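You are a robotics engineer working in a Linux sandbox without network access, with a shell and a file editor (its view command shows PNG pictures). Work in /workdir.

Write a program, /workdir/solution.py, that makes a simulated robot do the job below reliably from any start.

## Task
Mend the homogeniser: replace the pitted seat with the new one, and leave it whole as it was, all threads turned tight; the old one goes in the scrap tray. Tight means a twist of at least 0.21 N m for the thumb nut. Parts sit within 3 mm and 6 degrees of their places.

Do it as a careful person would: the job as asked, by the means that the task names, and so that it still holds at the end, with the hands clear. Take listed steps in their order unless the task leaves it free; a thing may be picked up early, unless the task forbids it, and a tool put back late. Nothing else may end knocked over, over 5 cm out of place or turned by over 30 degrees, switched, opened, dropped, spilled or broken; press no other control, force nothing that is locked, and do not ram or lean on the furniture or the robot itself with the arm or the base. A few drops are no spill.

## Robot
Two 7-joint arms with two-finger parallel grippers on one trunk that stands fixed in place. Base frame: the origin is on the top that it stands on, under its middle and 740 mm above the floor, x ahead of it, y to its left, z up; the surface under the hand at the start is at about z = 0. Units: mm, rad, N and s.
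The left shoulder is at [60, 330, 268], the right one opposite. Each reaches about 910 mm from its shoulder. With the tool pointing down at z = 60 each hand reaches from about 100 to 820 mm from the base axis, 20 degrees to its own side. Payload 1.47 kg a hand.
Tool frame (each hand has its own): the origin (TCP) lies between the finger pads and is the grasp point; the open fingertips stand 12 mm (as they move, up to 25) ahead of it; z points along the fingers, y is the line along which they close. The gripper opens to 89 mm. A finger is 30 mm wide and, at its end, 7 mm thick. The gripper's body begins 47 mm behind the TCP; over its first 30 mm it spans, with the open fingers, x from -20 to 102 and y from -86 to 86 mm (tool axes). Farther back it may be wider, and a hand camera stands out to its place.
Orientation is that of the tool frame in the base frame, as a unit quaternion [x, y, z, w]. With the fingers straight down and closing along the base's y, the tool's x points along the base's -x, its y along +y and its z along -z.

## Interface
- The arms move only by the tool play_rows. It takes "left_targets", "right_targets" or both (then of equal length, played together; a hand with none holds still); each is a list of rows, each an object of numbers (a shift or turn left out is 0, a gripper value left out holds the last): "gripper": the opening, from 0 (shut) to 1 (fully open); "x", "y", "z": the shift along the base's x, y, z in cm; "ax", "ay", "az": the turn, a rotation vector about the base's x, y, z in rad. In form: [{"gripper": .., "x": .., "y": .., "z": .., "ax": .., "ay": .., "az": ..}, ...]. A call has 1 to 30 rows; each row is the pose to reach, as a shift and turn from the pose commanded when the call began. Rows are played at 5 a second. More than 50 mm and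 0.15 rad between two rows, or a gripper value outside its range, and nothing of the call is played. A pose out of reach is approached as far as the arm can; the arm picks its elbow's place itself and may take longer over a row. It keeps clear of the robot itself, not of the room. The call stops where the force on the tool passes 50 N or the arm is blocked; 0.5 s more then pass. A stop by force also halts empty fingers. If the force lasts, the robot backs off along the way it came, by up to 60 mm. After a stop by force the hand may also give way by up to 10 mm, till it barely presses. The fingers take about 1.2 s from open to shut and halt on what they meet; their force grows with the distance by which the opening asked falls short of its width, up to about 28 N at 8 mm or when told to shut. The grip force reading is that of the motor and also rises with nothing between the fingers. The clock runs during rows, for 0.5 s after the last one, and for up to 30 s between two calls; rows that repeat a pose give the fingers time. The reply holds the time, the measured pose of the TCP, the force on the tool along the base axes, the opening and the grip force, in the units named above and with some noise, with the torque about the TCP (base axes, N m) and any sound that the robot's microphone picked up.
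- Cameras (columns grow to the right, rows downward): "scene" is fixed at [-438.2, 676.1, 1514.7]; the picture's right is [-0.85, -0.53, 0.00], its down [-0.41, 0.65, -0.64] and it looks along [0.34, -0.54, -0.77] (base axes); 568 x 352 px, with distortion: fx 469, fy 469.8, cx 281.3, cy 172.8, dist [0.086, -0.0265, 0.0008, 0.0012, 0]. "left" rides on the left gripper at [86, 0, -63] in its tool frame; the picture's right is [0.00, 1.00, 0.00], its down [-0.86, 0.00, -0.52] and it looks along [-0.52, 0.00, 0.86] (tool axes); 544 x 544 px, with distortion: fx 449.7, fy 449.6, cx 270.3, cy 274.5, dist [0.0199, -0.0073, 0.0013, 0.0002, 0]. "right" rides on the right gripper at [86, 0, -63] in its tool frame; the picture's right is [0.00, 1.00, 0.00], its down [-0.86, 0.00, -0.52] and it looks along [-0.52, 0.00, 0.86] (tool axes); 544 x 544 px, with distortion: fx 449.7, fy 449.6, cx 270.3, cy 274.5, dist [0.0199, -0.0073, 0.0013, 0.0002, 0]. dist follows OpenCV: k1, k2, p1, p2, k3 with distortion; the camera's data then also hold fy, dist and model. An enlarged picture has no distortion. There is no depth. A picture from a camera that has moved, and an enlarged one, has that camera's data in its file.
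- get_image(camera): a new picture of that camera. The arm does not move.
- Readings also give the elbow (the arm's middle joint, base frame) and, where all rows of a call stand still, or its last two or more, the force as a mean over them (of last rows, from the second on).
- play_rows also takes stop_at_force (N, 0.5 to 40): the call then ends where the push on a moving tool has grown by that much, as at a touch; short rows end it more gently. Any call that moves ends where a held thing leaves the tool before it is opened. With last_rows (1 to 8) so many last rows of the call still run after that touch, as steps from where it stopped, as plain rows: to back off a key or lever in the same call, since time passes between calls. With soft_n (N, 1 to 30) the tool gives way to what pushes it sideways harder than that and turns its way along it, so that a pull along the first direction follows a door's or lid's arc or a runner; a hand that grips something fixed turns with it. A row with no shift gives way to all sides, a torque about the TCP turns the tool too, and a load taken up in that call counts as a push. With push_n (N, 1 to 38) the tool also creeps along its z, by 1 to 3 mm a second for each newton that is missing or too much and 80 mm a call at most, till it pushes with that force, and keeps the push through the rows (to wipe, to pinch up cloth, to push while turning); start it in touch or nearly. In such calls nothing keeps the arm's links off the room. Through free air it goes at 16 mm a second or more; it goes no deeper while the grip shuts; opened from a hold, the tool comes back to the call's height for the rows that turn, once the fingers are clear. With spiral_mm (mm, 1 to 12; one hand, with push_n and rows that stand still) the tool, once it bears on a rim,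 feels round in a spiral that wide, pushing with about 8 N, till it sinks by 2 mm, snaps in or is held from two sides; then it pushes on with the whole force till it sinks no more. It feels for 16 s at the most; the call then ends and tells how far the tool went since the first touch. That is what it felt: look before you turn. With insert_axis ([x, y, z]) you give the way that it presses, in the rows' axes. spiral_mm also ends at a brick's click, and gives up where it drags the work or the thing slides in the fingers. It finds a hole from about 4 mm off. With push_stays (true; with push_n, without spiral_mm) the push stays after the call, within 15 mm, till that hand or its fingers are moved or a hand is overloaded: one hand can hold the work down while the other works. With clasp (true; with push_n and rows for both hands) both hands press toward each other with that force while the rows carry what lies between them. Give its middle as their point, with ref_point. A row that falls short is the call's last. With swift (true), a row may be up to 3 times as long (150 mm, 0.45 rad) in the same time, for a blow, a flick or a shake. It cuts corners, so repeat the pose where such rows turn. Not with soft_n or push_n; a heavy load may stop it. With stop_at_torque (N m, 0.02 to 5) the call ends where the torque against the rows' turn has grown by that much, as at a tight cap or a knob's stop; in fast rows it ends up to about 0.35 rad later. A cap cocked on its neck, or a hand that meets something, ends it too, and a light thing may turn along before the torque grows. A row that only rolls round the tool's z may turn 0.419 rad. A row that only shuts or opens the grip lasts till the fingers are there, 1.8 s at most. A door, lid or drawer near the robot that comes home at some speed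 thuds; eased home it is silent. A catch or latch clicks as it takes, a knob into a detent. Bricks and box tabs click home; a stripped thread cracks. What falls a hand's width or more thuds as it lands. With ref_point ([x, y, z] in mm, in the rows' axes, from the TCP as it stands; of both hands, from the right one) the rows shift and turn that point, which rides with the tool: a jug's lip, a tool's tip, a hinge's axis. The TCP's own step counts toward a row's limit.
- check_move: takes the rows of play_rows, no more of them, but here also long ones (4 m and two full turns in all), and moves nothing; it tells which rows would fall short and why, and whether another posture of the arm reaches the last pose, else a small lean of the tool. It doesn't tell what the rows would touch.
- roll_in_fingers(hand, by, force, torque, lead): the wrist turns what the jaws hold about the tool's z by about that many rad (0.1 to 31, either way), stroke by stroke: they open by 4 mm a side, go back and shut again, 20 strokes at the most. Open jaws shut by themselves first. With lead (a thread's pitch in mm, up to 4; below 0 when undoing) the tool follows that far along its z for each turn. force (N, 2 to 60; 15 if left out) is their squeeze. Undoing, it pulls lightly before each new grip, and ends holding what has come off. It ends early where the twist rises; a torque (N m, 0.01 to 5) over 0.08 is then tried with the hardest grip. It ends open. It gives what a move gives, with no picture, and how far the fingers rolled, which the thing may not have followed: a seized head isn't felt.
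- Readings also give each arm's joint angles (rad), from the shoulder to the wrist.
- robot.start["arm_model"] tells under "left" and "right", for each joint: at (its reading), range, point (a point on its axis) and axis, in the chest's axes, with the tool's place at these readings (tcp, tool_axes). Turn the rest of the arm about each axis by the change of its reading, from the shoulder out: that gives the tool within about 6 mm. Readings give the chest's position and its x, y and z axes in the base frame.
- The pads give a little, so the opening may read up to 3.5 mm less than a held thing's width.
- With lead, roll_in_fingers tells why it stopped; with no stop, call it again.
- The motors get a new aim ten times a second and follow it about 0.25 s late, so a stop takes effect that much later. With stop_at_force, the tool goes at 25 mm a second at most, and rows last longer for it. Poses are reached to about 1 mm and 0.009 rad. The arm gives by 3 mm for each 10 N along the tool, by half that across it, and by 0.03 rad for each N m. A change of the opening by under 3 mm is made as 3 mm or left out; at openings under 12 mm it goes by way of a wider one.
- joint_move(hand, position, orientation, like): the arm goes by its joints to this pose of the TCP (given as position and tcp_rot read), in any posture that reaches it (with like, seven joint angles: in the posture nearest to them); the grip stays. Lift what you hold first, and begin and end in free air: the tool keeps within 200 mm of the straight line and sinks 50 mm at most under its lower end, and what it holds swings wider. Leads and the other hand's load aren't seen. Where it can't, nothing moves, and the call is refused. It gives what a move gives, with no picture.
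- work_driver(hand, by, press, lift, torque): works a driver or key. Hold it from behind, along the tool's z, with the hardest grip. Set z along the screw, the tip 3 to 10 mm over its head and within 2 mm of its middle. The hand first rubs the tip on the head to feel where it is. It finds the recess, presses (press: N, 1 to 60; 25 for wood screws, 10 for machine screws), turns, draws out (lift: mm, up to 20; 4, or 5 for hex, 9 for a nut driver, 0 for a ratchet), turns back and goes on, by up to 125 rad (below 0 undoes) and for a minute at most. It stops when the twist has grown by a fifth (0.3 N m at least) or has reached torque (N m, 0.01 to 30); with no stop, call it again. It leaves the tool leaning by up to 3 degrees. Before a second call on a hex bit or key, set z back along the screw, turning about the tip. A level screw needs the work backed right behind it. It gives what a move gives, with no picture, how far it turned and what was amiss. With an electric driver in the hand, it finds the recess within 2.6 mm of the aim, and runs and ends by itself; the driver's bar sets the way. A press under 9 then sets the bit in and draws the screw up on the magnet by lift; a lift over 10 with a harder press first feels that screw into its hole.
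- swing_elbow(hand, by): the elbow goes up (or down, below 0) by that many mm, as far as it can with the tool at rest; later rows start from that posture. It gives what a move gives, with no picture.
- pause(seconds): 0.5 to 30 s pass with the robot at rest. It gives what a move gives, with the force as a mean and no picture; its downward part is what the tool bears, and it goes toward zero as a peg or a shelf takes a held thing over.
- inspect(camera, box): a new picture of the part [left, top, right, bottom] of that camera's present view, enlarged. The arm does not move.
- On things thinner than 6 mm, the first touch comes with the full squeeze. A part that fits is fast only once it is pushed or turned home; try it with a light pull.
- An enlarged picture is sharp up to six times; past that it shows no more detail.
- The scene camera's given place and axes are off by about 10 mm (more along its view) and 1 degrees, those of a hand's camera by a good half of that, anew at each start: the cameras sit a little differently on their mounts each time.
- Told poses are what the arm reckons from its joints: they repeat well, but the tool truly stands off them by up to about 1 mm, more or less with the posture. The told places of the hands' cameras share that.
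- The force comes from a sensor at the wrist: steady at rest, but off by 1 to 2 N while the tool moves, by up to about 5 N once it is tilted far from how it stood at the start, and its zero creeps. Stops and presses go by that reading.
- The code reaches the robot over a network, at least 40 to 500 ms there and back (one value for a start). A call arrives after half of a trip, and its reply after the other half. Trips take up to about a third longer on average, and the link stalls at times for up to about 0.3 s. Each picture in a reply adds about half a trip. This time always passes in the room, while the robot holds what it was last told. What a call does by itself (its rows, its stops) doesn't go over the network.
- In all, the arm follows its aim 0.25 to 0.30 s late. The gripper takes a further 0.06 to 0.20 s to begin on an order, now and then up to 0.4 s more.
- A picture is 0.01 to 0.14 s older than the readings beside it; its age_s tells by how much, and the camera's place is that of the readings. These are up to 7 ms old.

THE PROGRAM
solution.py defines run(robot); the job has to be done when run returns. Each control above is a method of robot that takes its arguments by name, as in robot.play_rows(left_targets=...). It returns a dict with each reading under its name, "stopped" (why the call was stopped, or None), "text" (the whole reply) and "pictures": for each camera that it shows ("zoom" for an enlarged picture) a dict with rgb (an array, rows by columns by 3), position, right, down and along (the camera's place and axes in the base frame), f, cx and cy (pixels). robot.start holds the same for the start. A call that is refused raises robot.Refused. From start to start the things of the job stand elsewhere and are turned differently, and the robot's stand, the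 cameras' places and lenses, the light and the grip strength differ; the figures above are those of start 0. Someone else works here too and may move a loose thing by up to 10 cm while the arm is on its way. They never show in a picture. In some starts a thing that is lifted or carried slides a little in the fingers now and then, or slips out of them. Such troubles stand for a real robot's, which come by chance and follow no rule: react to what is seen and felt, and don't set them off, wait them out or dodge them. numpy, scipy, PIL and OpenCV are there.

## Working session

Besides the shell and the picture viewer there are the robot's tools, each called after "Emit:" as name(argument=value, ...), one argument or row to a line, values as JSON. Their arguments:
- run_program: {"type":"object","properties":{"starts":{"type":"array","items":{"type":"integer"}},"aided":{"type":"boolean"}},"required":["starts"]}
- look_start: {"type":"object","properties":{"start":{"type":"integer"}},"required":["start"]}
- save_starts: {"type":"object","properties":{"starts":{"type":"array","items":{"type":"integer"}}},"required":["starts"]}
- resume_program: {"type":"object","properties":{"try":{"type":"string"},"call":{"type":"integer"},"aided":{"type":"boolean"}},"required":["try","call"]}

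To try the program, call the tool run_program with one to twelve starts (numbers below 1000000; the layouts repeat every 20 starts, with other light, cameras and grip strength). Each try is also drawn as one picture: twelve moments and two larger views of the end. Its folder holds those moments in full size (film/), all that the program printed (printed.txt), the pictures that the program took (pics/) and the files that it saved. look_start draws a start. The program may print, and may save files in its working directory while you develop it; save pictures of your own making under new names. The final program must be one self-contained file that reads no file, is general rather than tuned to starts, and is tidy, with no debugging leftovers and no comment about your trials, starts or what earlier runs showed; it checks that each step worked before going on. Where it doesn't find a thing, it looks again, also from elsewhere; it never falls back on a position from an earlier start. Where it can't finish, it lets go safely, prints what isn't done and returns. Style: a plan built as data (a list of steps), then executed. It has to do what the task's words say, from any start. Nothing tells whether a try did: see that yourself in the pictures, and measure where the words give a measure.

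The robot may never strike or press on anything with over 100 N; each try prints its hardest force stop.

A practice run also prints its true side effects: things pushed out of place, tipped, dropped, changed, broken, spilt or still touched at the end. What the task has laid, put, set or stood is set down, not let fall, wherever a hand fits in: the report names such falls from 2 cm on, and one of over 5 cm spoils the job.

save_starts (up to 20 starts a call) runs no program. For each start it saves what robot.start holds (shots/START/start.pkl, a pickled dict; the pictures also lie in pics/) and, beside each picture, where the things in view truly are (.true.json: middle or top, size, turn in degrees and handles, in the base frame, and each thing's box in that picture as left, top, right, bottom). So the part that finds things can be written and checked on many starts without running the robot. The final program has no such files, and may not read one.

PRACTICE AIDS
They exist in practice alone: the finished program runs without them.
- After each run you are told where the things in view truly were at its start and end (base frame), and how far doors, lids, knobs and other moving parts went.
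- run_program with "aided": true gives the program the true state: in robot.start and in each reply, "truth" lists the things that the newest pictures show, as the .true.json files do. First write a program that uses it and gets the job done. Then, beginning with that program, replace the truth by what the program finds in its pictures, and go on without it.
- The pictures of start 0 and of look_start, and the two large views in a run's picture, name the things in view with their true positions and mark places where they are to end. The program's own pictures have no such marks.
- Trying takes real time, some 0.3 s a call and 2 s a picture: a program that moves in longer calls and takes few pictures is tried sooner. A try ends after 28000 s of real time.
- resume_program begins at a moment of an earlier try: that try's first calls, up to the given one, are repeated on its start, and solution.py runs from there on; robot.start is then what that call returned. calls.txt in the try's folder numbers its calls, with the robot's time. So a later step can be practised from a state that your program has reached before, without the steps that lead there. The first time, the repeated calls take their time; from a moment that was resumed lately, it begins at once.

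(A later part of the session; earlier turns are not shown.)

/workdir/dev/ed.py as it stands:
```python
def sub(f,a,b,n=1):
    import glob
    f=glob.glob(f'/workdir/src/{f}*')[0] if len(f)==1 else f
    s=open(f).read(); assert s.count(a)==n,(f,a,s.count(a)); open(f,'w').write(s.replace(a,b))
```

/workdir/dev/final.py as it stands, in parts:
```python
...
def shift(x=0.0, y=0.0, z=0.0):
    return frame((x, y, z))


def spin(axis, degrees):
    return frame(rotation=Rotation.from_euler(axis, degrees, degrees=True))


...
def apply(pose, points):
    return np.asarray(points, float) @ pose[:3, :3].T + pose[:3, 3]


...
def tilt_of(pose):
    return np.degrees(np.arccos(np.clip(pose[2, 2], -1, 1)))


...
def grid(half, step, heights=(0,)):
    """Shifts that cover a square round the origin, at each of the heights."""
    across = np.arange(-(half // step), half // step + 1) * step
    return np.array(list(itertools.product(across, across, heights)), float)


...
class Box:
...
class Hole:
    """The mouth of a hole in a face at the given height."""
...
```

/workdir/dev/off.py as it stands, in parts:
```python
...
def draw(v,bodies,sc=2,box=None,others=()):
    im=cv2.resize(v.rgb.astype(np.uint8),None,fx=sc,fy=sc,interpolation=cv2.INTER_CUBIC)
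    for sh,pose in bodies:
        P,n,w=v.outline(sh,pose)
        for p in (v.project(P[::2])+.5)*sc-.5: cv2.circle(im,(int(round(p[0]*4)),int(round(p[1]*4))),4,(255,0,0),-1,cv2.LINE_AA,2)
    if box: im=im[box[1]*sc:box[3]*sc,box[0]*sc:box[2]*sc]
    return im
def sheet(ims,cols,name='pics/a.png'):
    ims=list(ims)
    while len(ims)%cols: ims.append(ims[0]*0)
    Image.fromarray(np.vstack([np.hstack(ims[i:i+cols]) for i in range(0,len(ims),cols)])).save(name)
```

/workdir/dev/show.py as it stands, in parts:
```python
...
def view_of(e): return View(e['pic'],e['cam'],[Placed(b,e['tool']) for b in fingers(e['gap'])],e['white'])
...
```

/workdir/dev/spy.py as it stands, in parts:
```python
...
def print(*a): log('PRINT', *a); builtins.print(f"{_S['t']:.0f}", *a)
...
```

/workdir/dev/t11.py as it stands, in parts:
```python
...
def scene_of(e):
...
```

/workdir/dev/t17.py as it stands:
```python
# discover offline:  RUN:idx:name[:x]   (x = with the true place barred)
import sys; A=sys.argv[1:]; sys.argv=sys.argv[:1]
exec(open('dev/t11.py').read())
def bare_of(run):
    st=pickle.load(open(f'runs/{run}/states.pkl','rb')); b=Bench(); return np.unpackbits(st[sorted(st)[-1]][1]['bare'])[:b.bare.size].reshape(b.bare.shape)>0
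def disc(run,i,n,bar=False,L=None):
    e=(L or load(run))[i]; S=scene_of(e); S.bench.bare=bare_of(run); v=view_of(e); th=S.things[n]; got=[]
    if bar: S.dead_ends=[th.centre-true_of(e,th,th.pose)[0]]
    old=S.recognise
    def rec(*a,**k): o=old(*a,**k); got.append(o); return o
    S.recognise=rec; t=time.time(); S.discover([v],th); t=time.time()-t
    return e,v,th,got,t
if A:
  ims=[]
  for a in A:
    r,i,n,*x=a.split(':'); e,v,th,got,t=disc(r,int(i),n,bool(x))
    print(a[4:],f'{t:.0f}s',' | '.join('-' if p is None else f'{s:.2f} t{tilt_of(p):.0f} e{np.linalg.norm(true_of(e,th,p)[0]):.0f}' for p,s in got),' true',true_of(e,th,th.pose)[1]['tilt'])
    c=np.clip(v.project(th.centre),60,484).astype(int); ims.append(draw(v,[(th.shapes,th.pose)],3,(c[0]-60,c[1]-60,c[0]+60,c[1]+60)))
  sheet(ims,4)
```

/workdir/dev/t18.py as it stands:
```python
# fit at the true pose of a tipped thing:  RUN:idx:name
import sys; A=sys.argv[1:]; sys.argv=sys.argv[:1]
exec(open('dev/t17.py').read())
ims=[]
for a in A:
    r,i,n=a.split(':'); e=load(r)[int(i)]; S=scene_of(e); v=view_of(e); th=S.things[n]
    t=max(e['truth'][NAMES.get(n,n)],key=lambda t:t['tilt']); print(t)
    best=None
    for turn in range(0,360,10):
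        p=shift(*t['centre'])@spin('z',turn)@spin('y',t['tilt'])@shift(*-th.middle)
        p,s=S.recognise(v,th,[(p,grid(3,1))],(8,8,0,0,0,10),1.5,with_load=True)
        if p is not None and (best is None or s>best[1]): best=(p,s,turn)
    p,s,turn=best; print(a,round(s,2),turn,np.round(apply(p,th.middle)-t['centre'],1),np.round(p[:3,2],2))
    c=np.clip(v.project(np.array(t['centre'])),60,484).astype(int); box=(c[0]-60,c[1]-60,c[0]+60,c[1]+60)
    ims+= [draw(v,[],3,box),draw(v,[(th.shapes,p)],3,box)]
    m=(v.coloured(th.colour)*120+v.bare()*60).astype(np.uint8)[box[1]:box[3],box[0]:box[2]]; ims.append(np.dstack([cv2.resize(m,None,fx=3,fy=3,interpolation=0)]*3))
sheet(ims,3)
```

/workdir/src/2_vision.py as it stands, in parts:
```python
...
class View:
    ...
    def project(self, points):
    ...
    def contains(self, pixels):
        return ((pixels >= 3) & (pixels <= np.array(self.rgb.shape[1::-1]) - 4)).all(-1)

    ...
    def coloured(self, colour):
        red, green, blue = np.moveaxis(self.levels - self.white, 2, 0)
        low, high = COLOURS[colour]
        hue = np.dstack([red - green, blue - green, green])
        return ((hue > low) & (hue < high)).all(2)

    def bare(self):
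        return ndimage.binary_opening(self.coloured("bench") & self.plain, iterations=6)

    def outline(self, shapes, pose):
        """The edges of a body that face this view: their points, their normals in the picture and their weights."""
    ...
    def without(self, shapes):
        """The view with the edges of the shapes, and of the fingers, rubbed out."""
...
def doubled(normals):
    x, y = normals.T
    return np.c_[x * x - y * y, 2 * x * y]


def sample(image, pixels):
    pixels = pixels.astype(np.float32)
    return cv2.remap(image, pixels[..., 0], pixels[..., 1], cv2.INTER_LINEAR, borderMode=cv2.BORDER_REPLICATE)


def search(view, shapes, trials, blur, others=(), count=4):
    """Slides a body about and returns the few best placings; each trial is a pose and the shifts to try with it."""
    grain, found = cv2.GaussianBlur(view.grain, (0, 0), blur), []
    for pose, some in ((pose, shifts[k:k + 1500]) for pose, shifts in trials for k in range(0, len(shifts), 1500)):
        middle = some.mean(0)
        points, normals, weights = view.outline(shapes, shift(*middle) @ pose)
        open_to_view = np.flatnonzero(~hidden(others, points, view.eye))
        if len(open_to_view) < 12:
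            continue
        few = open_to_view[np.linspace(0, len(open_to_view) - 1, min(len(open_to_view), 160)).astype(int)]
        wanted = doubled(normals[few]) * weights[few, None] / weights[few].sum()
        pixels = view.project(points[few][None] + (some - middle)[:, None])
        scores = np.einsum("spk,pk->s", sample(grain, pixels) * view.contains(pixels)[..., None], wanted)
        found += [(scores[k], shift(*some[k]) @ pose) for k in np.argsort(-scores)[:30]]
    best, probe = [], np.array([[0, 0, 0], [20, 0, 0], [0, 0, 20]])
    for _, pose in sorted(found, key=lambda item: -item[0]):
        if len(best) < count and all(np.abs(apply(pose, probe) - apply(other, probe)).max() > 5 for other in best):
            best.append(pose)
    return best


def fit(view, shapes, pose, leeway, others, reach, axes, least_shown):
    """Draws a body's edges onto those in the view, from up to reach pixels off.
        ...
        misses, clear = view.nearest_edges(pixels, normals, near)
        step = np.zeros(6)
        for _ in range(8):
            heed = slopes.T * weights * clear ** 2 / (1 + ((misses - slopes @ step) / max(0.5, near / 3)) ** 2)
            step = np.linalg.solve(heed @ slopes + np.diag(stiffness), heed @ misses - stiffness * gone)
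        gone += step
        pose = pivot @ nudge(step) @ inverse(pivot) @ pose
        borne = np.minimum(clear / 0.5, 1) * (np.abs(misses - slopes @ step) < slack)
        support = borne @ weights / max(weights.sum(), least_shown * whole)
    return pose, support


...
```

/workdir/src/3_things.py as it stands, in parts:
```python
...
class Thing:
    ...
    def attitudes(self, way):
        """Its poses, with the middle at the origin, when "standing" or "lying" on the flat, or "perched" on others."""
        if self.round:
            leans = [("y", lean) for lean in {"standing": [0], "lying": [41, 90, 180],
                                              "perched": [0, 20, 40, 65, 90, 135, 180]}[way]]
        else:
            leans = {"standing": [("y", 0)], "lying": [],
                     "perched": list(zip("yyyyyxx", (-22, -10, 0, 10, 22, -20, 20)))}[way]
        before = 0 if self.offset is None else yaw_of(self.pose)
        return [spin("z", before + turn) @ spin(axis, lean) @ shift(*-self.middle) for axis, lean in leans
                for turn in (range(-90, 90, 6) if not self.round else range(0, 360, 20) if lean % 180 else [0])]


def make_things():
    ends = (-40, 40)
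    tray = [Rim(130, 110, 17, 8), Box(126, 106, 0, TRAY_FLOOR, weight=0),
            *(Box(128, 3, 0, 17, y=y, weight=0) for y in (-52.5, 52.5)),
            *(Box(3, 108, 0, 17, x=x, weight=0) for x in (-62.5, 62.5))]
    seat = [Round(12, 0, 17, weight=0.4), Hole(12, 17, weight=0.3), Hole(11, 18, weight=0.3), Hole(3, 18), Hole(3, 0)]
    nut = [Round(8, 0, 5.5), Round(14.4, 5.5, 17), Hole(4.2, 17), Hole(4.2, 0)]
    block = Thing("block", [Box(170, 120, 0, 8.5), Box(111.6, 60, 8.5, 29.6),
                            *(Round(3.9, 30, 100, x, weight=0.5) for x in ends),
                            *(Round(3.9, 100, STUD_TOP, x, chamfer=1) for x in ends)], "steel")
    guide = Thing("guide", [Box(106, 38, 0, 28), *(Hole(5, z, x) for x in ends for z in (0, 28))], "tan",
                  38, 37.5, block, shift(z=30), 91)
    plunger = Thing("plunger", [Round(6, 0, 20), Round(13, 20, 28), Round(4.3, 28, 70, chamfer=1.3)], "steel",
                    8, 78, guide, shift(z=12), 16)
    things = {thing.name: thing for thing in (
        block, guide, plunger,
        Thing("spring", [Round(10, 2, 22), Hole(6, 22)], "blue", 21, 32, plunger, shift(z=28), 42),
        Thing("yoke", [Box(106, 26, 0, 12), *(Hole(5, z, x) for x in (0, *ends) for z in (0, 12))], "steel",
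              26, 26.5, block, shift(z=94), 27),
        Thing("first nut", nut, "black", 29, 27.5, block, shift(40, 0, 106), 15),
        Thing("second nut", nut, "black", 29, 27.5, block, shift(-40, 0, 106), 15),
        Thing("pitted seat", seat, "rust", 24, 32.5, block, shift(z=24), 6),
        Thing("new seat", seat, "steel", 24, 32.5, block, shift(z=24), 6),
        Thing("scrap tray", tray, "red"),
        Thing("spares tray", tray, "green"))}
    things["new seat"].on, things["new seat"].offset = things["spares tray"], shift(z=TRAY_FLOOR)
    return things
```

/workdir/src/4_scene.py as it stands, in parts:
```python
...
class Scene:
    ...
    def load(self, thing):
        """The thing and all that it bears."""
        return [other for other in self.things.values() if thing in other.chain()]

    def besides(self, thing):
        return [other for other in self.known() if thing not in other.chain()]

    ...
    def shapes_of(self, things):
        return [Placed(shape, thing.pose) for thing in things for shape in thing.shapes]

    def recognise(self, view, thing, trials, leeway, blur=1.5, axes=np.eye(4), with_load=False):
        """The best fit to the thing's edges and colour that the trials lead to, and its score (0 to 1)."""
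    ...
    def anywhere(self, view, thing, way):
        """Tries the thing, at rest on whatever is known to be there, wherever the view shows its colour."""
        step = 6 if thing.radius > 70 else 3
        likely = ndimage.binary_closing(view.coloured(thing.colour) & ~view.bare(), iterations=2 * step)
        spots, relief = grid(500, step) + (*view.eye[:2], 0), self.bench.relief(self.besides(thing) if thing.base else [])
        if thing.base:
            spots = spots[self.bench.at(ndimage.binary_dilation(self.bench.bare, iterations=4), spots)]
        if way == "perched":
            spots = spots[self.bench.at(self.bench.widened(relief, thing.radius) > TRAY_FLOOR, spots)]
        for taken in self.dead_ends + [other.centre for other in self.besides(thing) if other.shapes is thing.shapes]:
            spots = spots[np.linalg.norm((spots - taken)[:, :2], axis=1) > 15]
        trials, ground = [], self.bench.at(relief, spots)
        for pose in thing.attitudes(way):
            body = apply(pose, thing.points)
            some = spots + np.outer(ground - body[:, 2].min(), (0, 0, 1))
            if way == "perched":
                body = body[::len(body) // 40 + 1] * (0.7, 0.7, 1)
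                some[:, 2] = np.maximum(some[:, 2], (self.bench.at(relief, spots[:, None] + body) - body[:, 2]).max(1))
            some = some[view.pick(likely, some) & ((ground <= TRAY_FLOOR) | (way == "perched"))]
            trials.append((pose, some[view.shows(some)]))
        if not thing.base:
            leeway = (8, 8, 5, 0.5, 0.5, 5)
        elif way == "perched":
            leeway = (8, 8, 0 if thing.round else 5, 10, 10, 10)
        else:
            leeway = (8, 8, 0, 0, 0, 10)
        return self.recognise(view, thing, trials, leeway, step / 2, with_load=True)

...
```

View /workdir/pics/a.png

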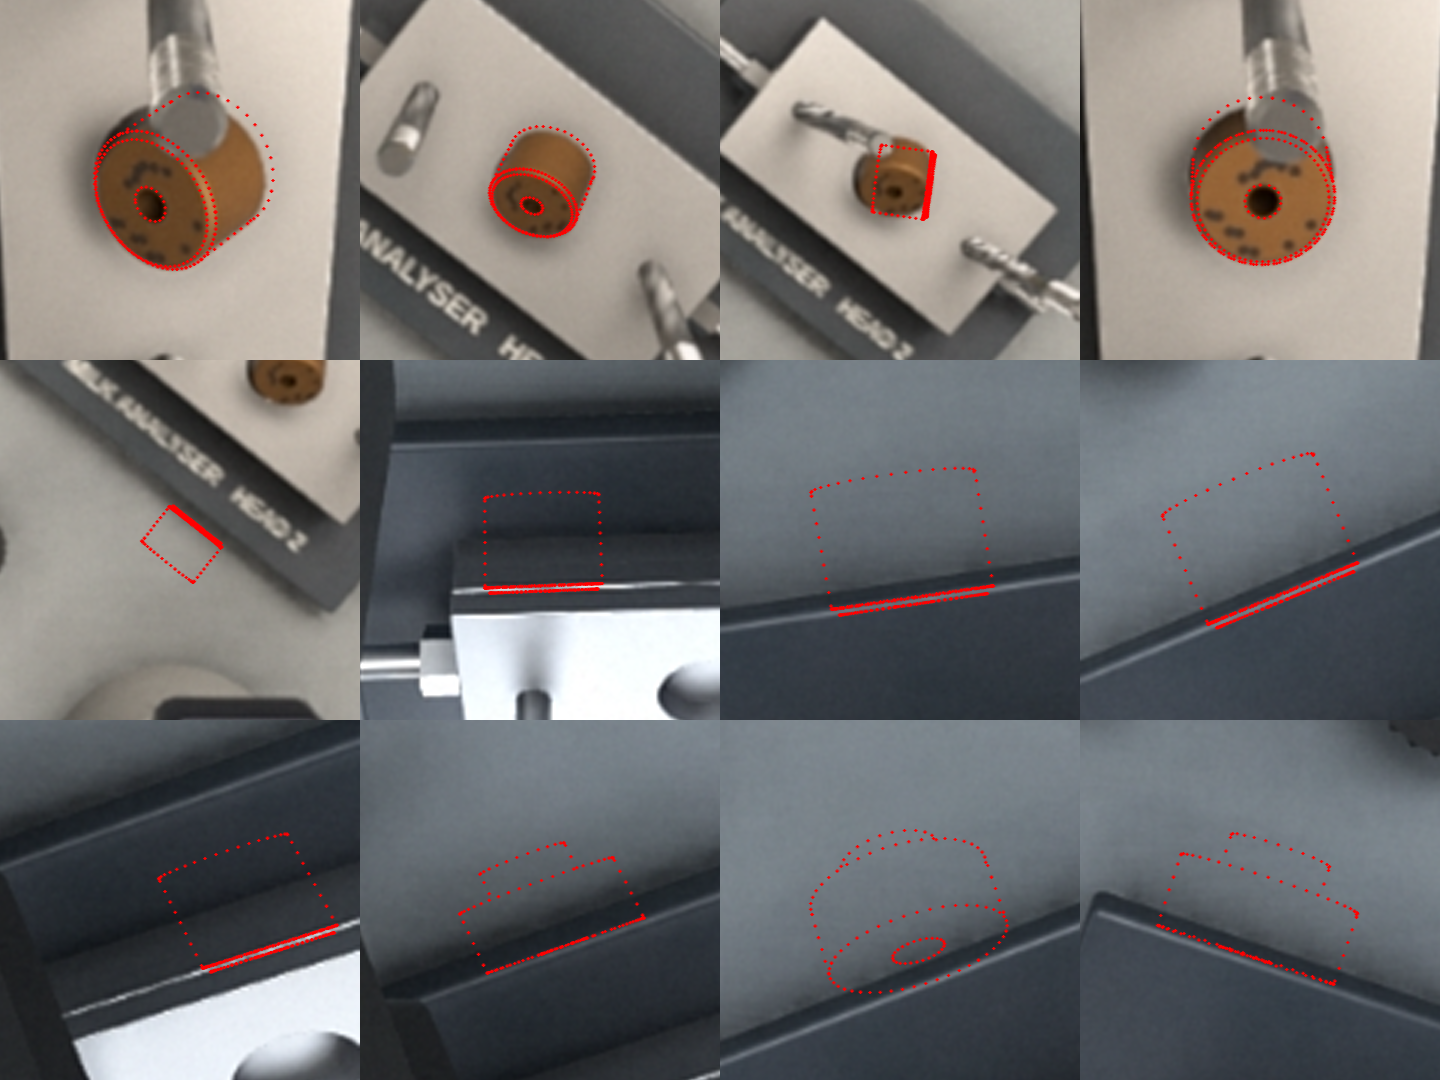

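```bash
cd /workdir; sed -i 's/^import sys; A=sys.argv/import sys; AA=sys.argv/; s/^for a in A:/for a in AA:/' dev/t18.py; python3 dev/t18.py "022_start39:3:new seat" "022_start39:14:new seat" "022_start39:14:first nut"
```

```text
{'name': 'new seat', 'centre': [331.0, -25.0, 12.0], 'size': [24.0, 24.0, 18.0], 'yaw': -72.0, 'tilt': 90, 'foot_top_z': [-2.0, 26.0]}
022_start39:3:new seat 0.51 200 [-3.4 -2.1 -0. ] [-0.94 -0.34 -0.  ]
{'name': 'new seat', 'centre': [330.0, -21.0, 12.0], 'size': [24.0, 24.0, 18.0], 'yaw': 108.0, 'tilt': 90, 'foot_top_z': [-2.0, 26.0]}
022_start39:14:new seat 0.49 210 [ 0.  -0.4 -0. ] [-0.92 -0.4  -0.  ]
{'name': 'thumb nut', 'centre': [350.0, 17.0, 14.0], 'size': [30.0, 30.0, 17.0], 'yaw': -64.0, 'tilt': 90, 'foot_top_z': [-6.0, 33.0]}
022_start39:14:first nut 0.67 30 [-0.5  1.8 -0. ] [ 0.89  0.46 -0.  ]
```

View /workdir/pics/a.png

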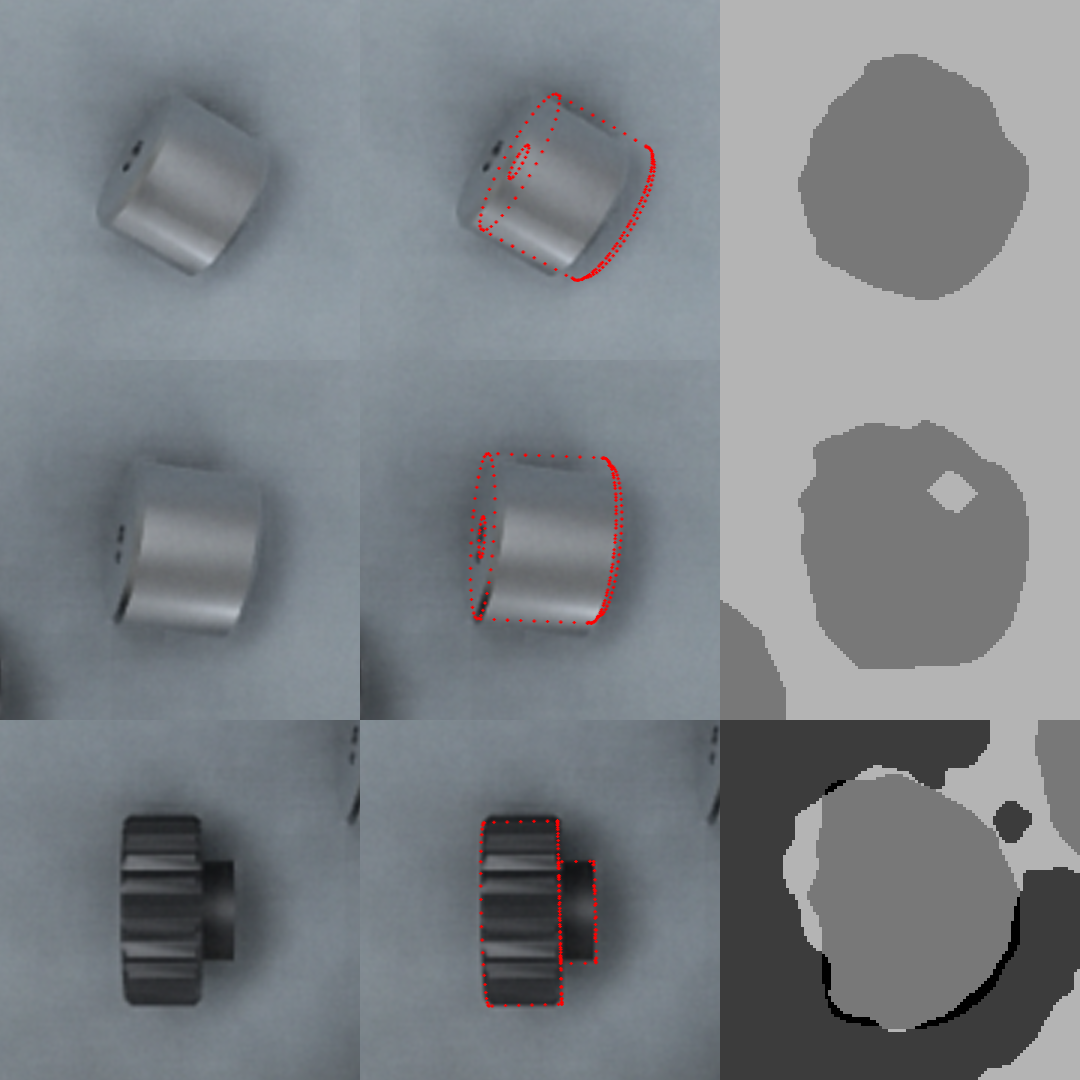

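```bash
cd /workdir; python3 dev/t17.py "022_start39:3:new seat" "022_start39:14:new seat" "022_start39:14:first nut" "022_start39:15:first nut" "022_start39:3:new seat:x" "022_start39:14:first nut:x" "022_start39:4:new seat" "022_start39:5:new seat"
```

```text
start39:3:new seat 8s 0.34 t0 e5 | 0.51 t41 e114 | 0.79 t35 e155 | 0.25 t0 e200  true 90
start39:14:new seat 6s 0.30 t0 e5 | 0.36 t90 e10 | 0.80 t36 e155 | 0.25 t0 e198  true 90
start39:14:first nut 5s 0.43 t0 e6 | 0.38 t41 e3 | 0.56 t42 e60 | -  true 0
start39:15:first nut 7s 0.22 t0 e12 | 0.25 t41 e175 | 0.40 t40 e156 | -  true 0
start39:3:new seat:x 8s 0.23 t0 e75 | 0.52 t41 e117 | 0.79 t35 e155 | 0.25 t0 e200  true 90
start39:14:first nut:x 4s 0.17 t0 e39 | 0.10 t90 e99 | 0.56 t42 e60 | -  true 0
start39:4:new seat 8s - | - | 0.81 t68 e130 | 0.45 t0 e200  true 90
start39:5:new seat 7s 0.28 t0 e91 | 0.51 t41 e247 | 0.80 t70 e130 | 0.43 t0 e200  true 90
```

View /workdir/pics/a.png

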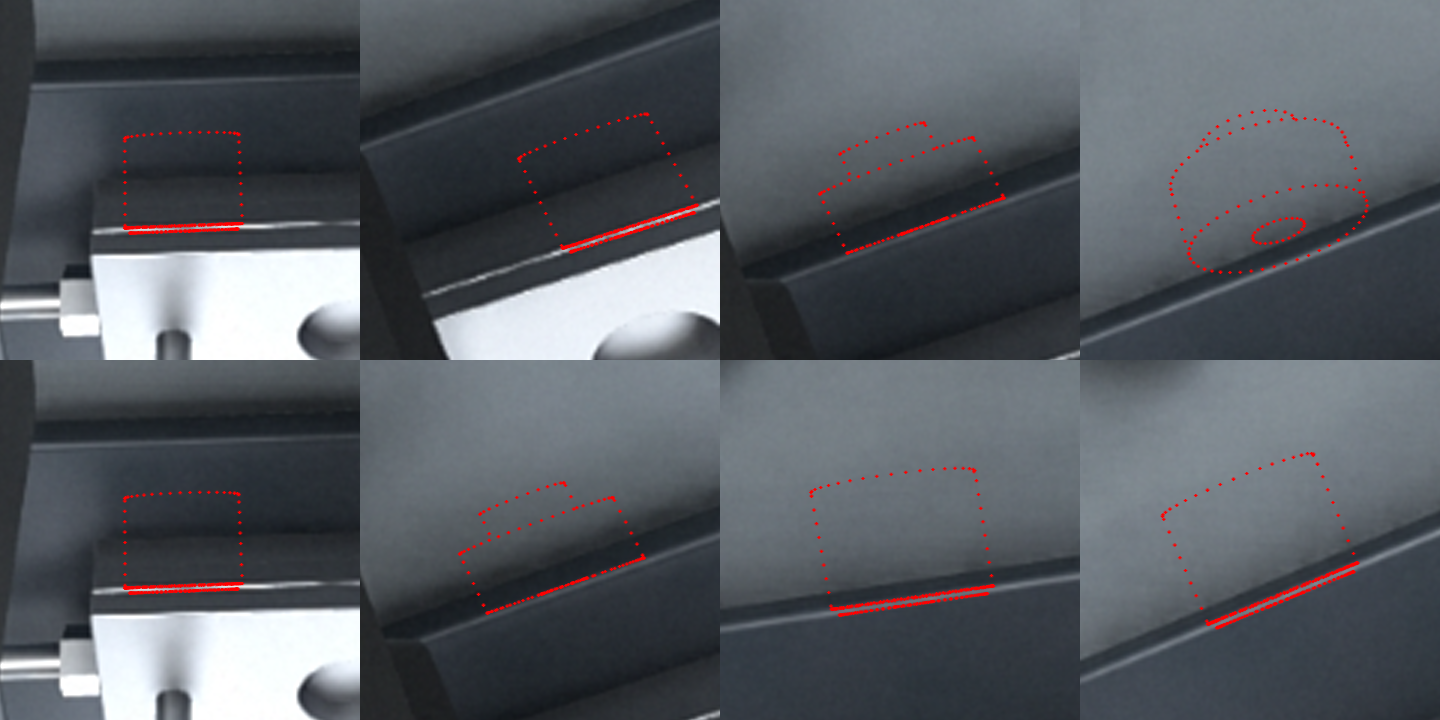

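```bash
cd /workdir; cat dev/ed.py; python3 - <<'EOF'
exec(open('dev/ed.py').read())
sub('2','''def sample(image, pixels):''','''def overall(matches, normals, weights):
    """The mean of how well a body's edges match. Both directions must count, or a line could pass for the body."""
    shares = weights[:, None] * (normals @ np.linalg.eigh(normals.T * weights @ normals)[1]) ** 2 + 1e-9
    return np.sqrt(np.maximum(matches @ shares / shares.sum(0), 0).prod(-1))


def sample(image, pixels):''')
sub('2','''        wanted = doubled(normals[few]) * weights[few, None] / weights[few].sum()
''','')
sub('2','''        scores = np.einsum("spk,pk->s", sample(grain, pixels) * view.contains(pixels)[..., None], wanted)
''','''        matches = np.einsum("spk,pk->sp", sample(grain, pixels), doubled(normals[few])) * view.contains(pixels)
        scores = overall(matches, normals[few], weights[few])
''')
sub('2','''        support = borne @ weights / max(weights.sum(), least_shown * whole)''','''        support = overall(borne, normals, weights) * min(1, weights.sum() / (least_shown * whole))''')
EOF
python3 dev/t17.py "022_start39:3:new seat" "022_start39:14:new seat" "022_start39:14:first nut" "022_start39:15:first nut" "022_start39:3:new seat:x" "022_start39:14:first nut:x" "022_start39:4:new seat" "022_start39:5:new seat"
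```

```text
def sub(f,a,b,n=1):
    import glob
    f=glob.glob(f'/workdir/src/{f}*')[0] if len(f)==1 else f
    s=open(f).read(); assert s.count(a)==n,(f,a,s.count(a)); open(f,'w').write(s.replace(a,b))
start39:3:new seat 6s 0.34 t0 e5 | 0.39 t41 e3 | 0.49 t3 e174 | 0.21 t0 e201  true 90
start39:14:new seat 5s 0.30 t0 e5 | 0.33 t41 e6 | 0.46 t83 e43 | 0.19 t0 e198  true 90
start39:14:first nut 4s 0.40 t0 e6 | 0.44 t41 e4 | 0.21 t27 e22 | -  true 90
start39:15:first nut 7s 0.22 t0 e12 | 0.42 t41 e11 | 0.36 t81 e125 | 0.04 t0 e156  true 0
start39:3:new seat:x 6s 0.22 t0 e75 | 0.19 t90 e18 | 0.49 t3 e174 | 0.21 t0 e201  true 90
start39:14:first nut:x 4s 0.17 t0 e39 | 0.34 t41 e42 | 0.21 t27 e22 | -  true 90
start39:4:new seat 6s - | - | 0.47 t81 e199 | 0.42 t0 e200  true 90
start39:5:new seat 7s 0.27 t0 e91 | 0.31 t90 e94 | 0.47 t77 e199 | 0.40 t0 e200  true 90
```

View /workdir/pics/a.png

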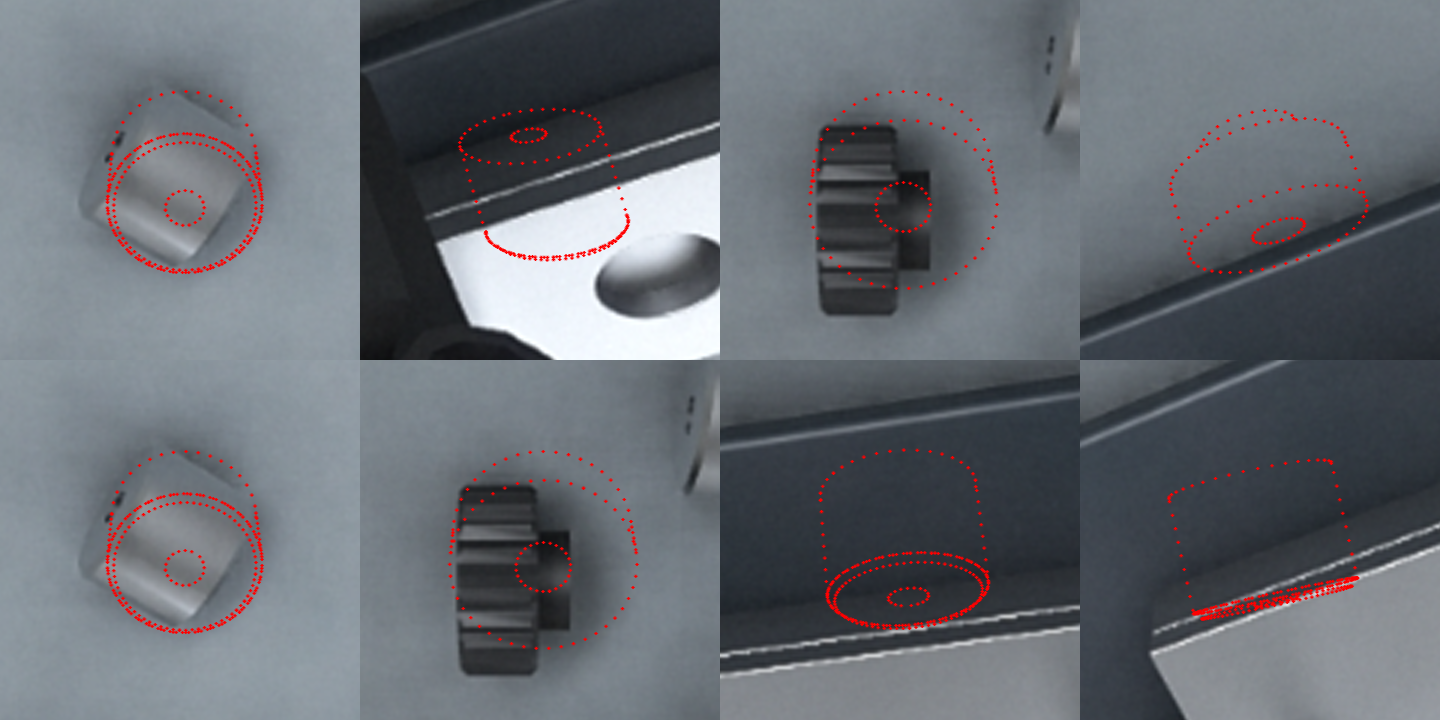

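```bash
cd /workdir; python3 - <<'EOF'
exec(open('dev/ed.py').read())
sub('4','''        return self.recognise(view, thing, trials, leeway, step / 2, with_load=True)''','''        return self.recognise(view, thing, trials, leeway, 0.4 * step * view.focal[0] / view.eye[2], with_load=True)''')
sub('2','others=(), count=4)','others=(), count=8)')
s=open('dev/t17.py').read()
s=s.replace("c=np.clip(v.project(th.centre),60,484).astype(int); ims.append(draw(v,[(th.shapes,th.pose)],3,","p=max(zip(got,(0,.03,.2,0)),key=lambda g:g[0][1]-g[1])[0][0]; p=th.pose if p is None else p; c=np.clip(v.project(apply(p,th.middle)),60,484).astype(int); ims.append(draw(v,[(th.shapes,p)],3,")
open('dev/t17.py','w').write(s)
EOF
python3 dev/t17.py "022_start39:3:new seat" "022_start39:14:new seat" "022_start39:14:first nut" "022_start39:15:first nut" "022_start39:3:new seat:x" "022_start39:14:first nut:x" "022_start39:4:new seat" "022_start39:5:new seat"
```

```text
start39:3:new seat 8s 0.33 t0 e5 | 0.63 t90 e1 | 0.50 t3 e174 | 0.21 t0 e201  true 90
start39:14:new seat 7s 0.30 t0 e4 | 0.50 t90 e0 | 0.46 t84 e43 | 0.19 t0 e198  true 90
start39:14:first nut 6s 0.41 t0 e6 | 0.43 t41 e4 | 0.25 t20 e23 | -  true 90
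start39:15:first nut 7s 0.35 t0 e7 | 0.40 t41 e11 | 0.36 t81 e125 | 0.04 t0 e156  true 0
start39:3:new seat:x 8s 0.24 t0 e75 | 0.28 t90 e16 | 0.50 t3 e174 | 0.21 t0 e201  true 90
start39:14:first nut:x 5s 0.29 t0 e15 | 0.34 t41 e41 | 0.25 t20 e23 | -  true 90
start39:4:new seat 7s - | - | 0.54 t81 e200 | 0.42 t0 e200  true 90
start39:5:new seat 8s 0.30 t0 e91 | 0.39 t90 e95 | 0.48 t77 e199 | 0.40 t0 e200  true 90
```

View /workdir/pics/a.png

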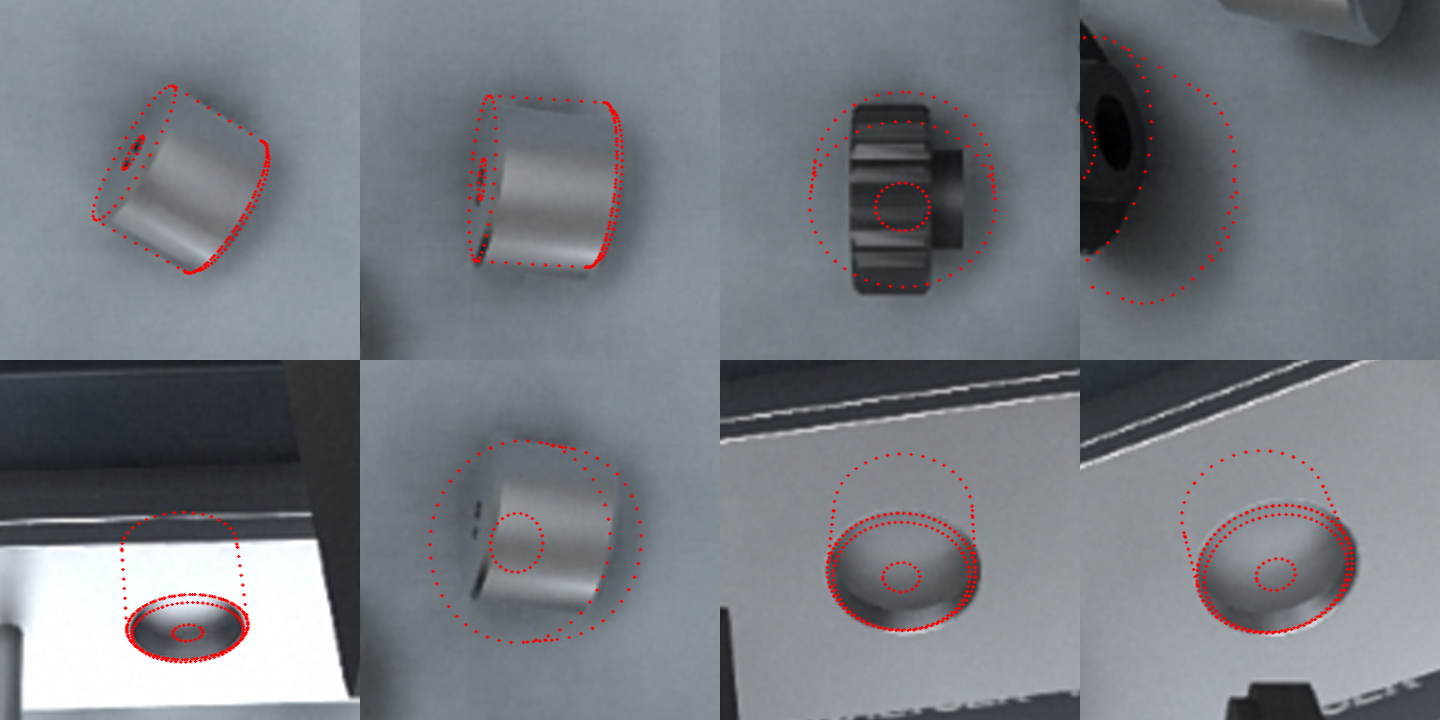

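```bash
cd /workdir; python3 - <<'EOF'
exec(open('dev/ed.py').read())
sub('4','''        step = 6 if thing.radius > 70 else 3
        likely = ndimage.binary_closing(view.coloured(thing.colour) & ~view.bare(), iterations=2 * step)
        spots, relief = grid(500, step) + (*view.eye[:2], 0), self.bench.relief(self.besides(thing) if thing.base else [])
''','''        blur = 2.5 if thing.base else 3.0
        step = 2 * blur * view.eye[2] / view.focal[0]
        likely = ndimage.binary_closing(view.coloured(thing.colour) & ~view.bare(), iterations=6 if thing.base else 12)
        spots = grid(1.3 * view.eye[2], step) + (*view.eye[:2], 0)
        relief = self.bench.relief(self.besides(thing) if thing.base else [])
''')
sub('4',"0.4 * step * view.focal[0] / view.eye[2]","blur")
sub('3',"Box(111.6, 60, 8.5, 29.6),","Box(111.6, 60, 8.5, 29.6), Hole(12.5, 29.6, weight=0),")
EOF
python3 dev/t17.py "022_start39:3:new seat" "022_start39:14:new seat" "022_start39:14:first nut" "022_start39:15:first nut" "022_start39:3:new seat:x" "022_start39:14:first nut:x" "022_start39:4:new seat" "022_start39:5:new seat"
```

```text
start39:3:new seat 8s 0.33 t0 e5 | 0.51 t90 e4 | 0.45 t89 e168 | 0.21 t0 e201  true 90
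start39:14:new seat 7s 0.30 t0 e5 | 0.52 t90 e0 | 0.45 t84 e43 | 0.19 t0 e198  true 90
start39:14:first nut 5s 0.38 t0 e6 | 0.44 t41 e4 | 0.25 t31 e20 | -  true 90
start39:15:first nut 7s 0.30 t0 e12 | 0.37 t41 e15 | 0.33 t48 e141 | 0.04 t0 e156  true 0
start39:3:new seat:x 8s 0.23 t0 e77 | 0.30 t90 e16 | 0.45 t89 e168 | 0.21 t0 e201  true 90
start39:14:first nut:x 6s 0.26 t0 e44 | 0.36 t41 e45 | 0.25 t31 e20 | -  true 90
start39:4:new seat 10s - | - | 0.48 t143 e87 | 0.42 t0 e200  true 90
start39:5:new seat 11s 0.15 t0 e94 | 0.36 t90 e93 | 0.39 t143 e89 | 0.40 t0 e200  true 90
```

View /workdir/pics/a.png

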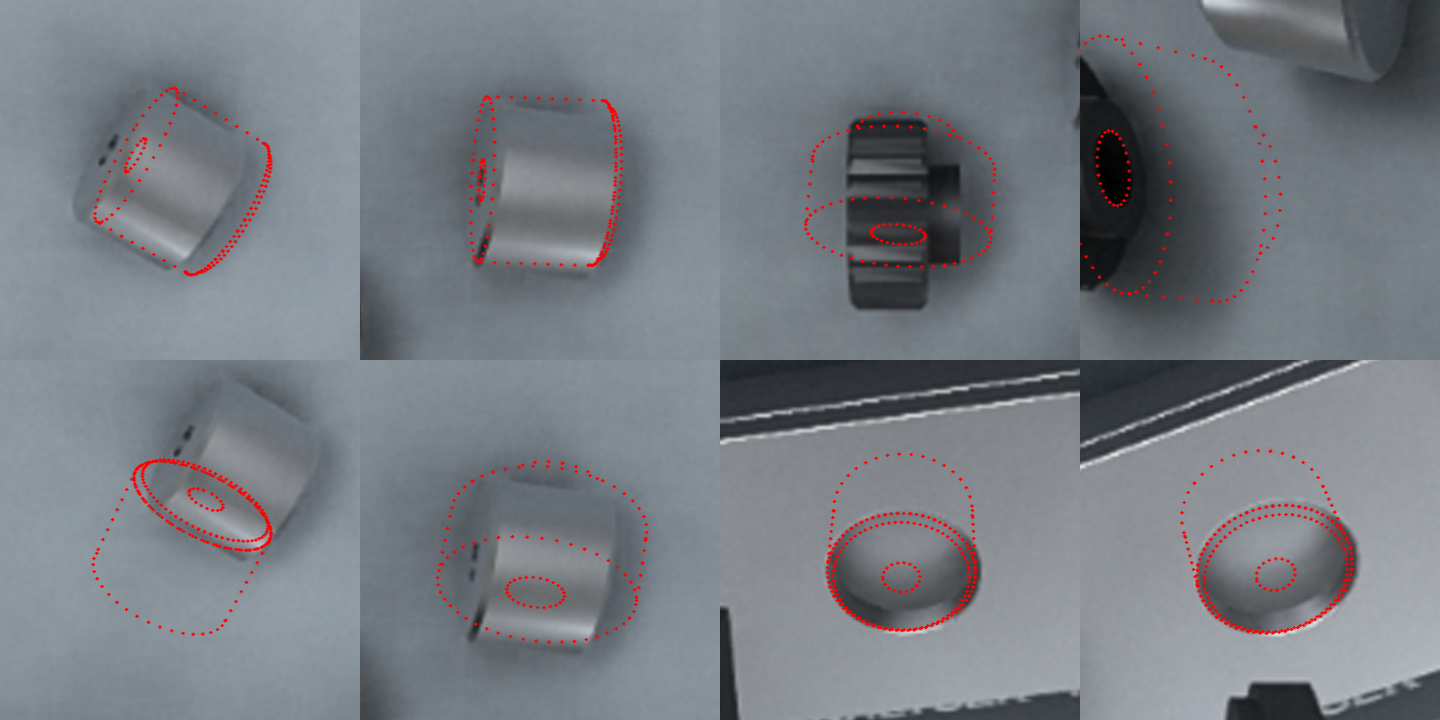

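```bash
cd /workdir; cat > /tmp/d.py <<'EOF'
import sys; sys.argv=sys.argv[:1]
exec(open('dev/t17.py').read())
e=load('022_start39')[14]; S=scene_of(e); S.bench.bare=bare_of('022_start39'); v=view_of(e); th=S.things['first nut']
_s=search
def search(view,shapes,trials,blur,others=(),count=8):
    for pose,sh in trials:
        if abs(tilt_of(pose)-90)<1 and len(sh):
            d=np.linalg.norm(sh-(349.5,18.8,14.4),axis=1)
            r=_s(view,shapes,[(pose,sh)],blur,others,1)
            if r: 
                p,s=fit(view,shapes,r[0],(8,8,0,0,0,10),others,2+2*blur,np.eye(4),0.6)
                print(np.round(pose[:2,2],2),len(sh),d.min().round(1),np.round(apply(r[0],th.middle),1),np.round(apply(p,th.middle),1),np.round(p[:2,2],2),round(s,2))
    return _s(view,shapes,trials,blur,others,count)
S.anywhere(v.without(S.shapes_of(S.besides(th))),th,'lying')
print(th.points.min(0),th.points.max(0))
EOF
python3 /tmp/d.py
```

```text
[ 0.43 -0.9 ] 1777 1.1 [350.   17.5  14.4] [351.3  17.3  14.4] [ 0.36 -0.93] 0.34
[ 0.72 -0.7 ] 1777 1.1 [345.4  22.   14.4] [346.1  21.4  14.4] [ 0.75 -0.66] 0.38
[ 0.91 -0.41] 1777 1.1 [345.4  19.8  14.4] [344.6  19.1  14.4] [ 0.89 -0.45] 0.3
[ 1.   -0.08] 1777 1.1 [325.  -18.8  14.4] [326.8 -21.   14.4] [0.98 0.19] 0.29
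[0.96 0.27] 1777 1.1 [354.5  10.7  14.4] [353.5  11.   14.4] [0.91 0.41] 0.45
[0.81 0.58] 1777 1.1 [331.8 -25.6  14.4] [331.6 -24.6  14.4] [0.93 0.36] 0.33
[0.56 0.83] 1777 1.1 [347.7  13.   14.4] [348.3  13.2  14.4] [0.53 0.85] 0.26
[0.25 0.97] 1777 1.1 [352.2  13.   14.4] [349.5  13.9  14.4] [0.12 0.99] 0.27
[-0.1  1. ] 1777 1.1 [354.5  22.   14.4] [354.5  21.7  14.4] [0.03 1.  ] 0.25
[-0.43  0.9 ] 1777 1.1 [352.2  15.2  14.4] [352.   16.1  14.4] [-0.44  0.9 ] 0.41
[-0.72  0.7 ] 1777 1.1 [350.   17.5  14.4] [349.   17.3  14.4] [-0.72  0.69] 0.36
[-0.91  0.41] 1777 1.1 [350.   15.2  14.4] [349.   16.5  14.4] [-0.86  0.52] 0.29
[-1.    0.08] 1777 1.1 [329.6 -18.8  14.4] [329.2 -19.7  14.4] [-1. -0.] 0.26
[-0.96 -0.27] 1777 1.1 [329.6 -18.8  14.4] [329.8 -17.6  14.4] [-0.93 -0.37] 0.27
[-0.81 -0.58] 1777 1.1 [336.4 -23.3  14.4] [335.4 -21.7  14.4] [-0.85 -0.53] 0.26
[-0.56 -0.83] 1777 1.1 [352.2  13.   14.4] [353.3  13.   14.4] [-0.64 -0.77] 0.3
[-0.25 -0.97] 1777 1.1 [352.2  17.5  14.4] [350.8  17.8  14.4] [-0.32 -0.95] 0.32
[ 0.1 -1. ] 1777 1.1 [350.   17.5  14.4] [348.9  17.4  14.4] [ 0.05 -1.  ] 0.34
[-14.4  -14.32   0.  ] [14.4  14.32 17.  ]
```

```bash
cd /workdir; python3 - <<'EOF'
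exec(open('dev/ed.py').read())
sub('3',"range(0, 360, 20) if lean % 180","range(0, 360, 10) if lean % 180")
sub('4',"step = 2 * blur * view.eye[2]","step = (3 if way == \"perched\" else 1.5) * blur * view.eye[2]")
EOF
python3 dev/t17.py "022_start39:3:new seat" "022_start39:14:new seat" "022_start39:14:first nut" "022_start39:15:first nut" "022_start39:3:new seat:x" "022_start39:14:first nut:x" "022_start39:4:new seat" "022_start39:5:new seat"; grep -n "see pitted" -B2 runs/019_start20/log.txt | grep look | head
```

```text
start39:3:new seat 11s 0.34 t0 e5 | 0.55 t90 e1 | 0.46 t89 e168 | 0.21 t0 e201  true 90
start39:14:new seat 10s 0.30 t0 e4 | 0.43 t90 e4 | 0.41 t67 e43 | 0.19 t0 e198  true 90
start39:14:first nut 7s 0.38 t0 e6 | 0.44 t90 e6 | 0.24 t32 e20 | -  true 90
start39:15:first nut 7s 0.37 t0 e10 | 0.42 t41 e11 | 0.33 t26 e24 | 0.04 t0 e156  true 0
start39:3:new seat:x 8s 0.21 t0 e76 | 0.29 t90 e16 | 0.46 t89 e168 | 0.21 t0 e201  true 90
start39:14:first nut:x 6s 0.25 t0 e43 | 0.36 t41 e45 | 0.24 t32 e20 | -  true 90
start39:4:new seat 10s 0.28 t0 e91 | 0.33 t41 e106 | 0.44 t130 e86 | 0.42 t0 e200  true 90
start39:5:new seat 12s 0.29 t0 e91 | 0.37 t90 e94 | 0.35 t134 e87 | 0.40 t0 e200  true 90
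277- 452.4   look 27
297- 492.9   look 29
302- 497.6   look 30
305- 501.1   look 31
308- 505.5   look 32
311- 508.0   look 33
315- 514.8   look 34
329- 536.7   look 36
334- 541.6   look 37
337- 544.9   look 38
```

View /workdir/pics/a.png

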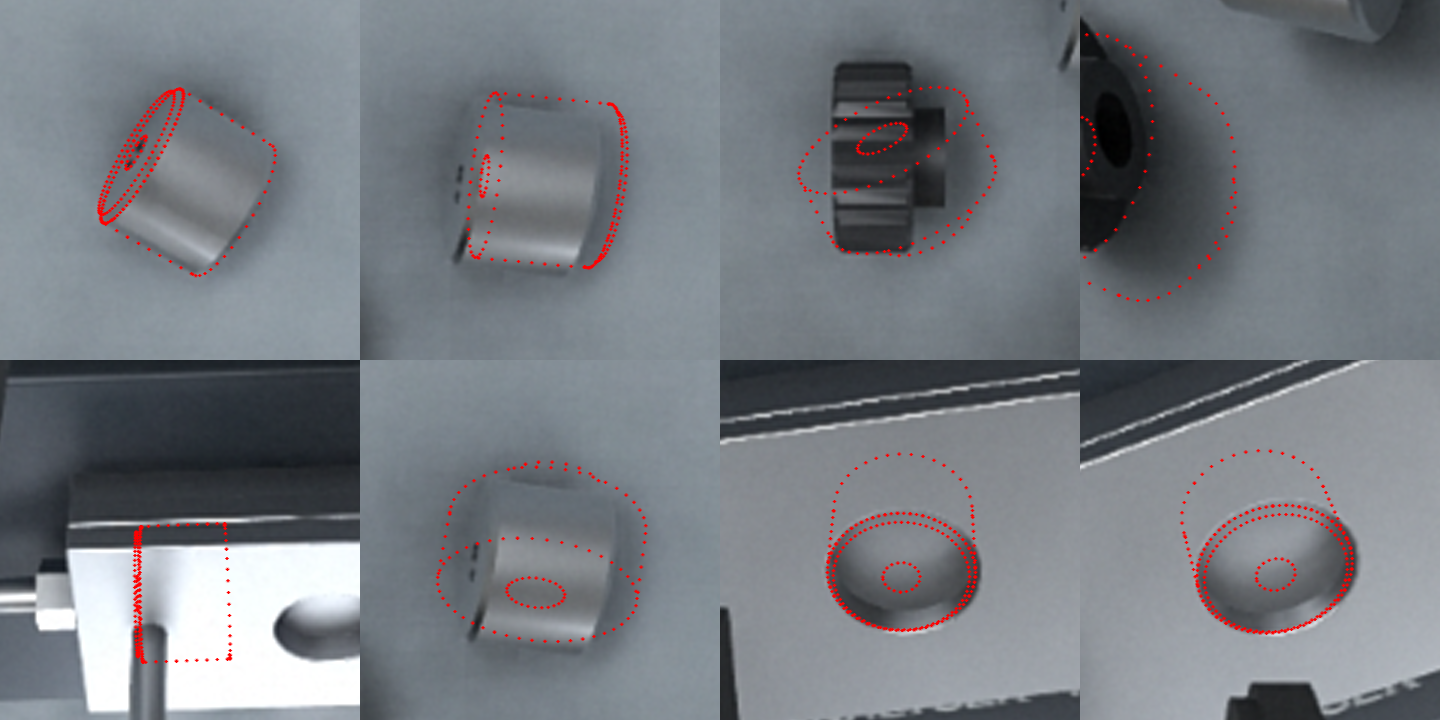

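```bash
cd /workdir; cat > /tmp/d.py <<'EOF'
import sys; sys.argv=sys.argv[:1]
exec(open('dev/t17.py').read())
e=load('022_start39')[14]; S=scene_of(e); S.bench.bare=bare_of('022_start39'); v=view_of(e); th=S.things['first nut']
p=shift(349.5,18.8,14.4)@spin('z',27)@spin('y',90)@shift(*-th.middle)
u=v.without(S.shapes_of(S.besides(th)))
ims=[]
for w in (v,u):
  for blur in (1,2.5):
    g=cv2.GaussianBlur(w.grain,(0,0),blur); P,N,W=w.outline(th.shapes,p); m=(sample(g,w.project(P)[None])[0]*doubled(N)).sum(1)
    print(blur,overall(m,N,W),m@W/W.sum(),fit(w,th.shapes,p,(8,8,0,0,0,10),[],2+2*blur,np.eye(4),.6)[1])
    c=v.project(apply(p,th.middle)).astype(int); im=np.clip(128+127*np.dstack([g[...,0],g[...,1],-g[...,0]]),0,255).astype(np.uint8)[c[1]-60:c[1]+60,c[0]-60:c[0]+60]
    ims.append(cv2.resize(im,None,fx=3,fy=3,interpolation=0))
sheet(ims,4)
EOF
python3 /tmp/d.py
```

```text
1 0.4250944736695439 0.38727739961654767 0.5931856079517014
2.5 0.20503733069756344 0.16022264726677887 0.5960100285447044
1 0.4250944736695439 0.38727739961654767 0.5931856079517014
2.5 0.20503733069756344 0.16022264726677887 0.5960100285447044
```

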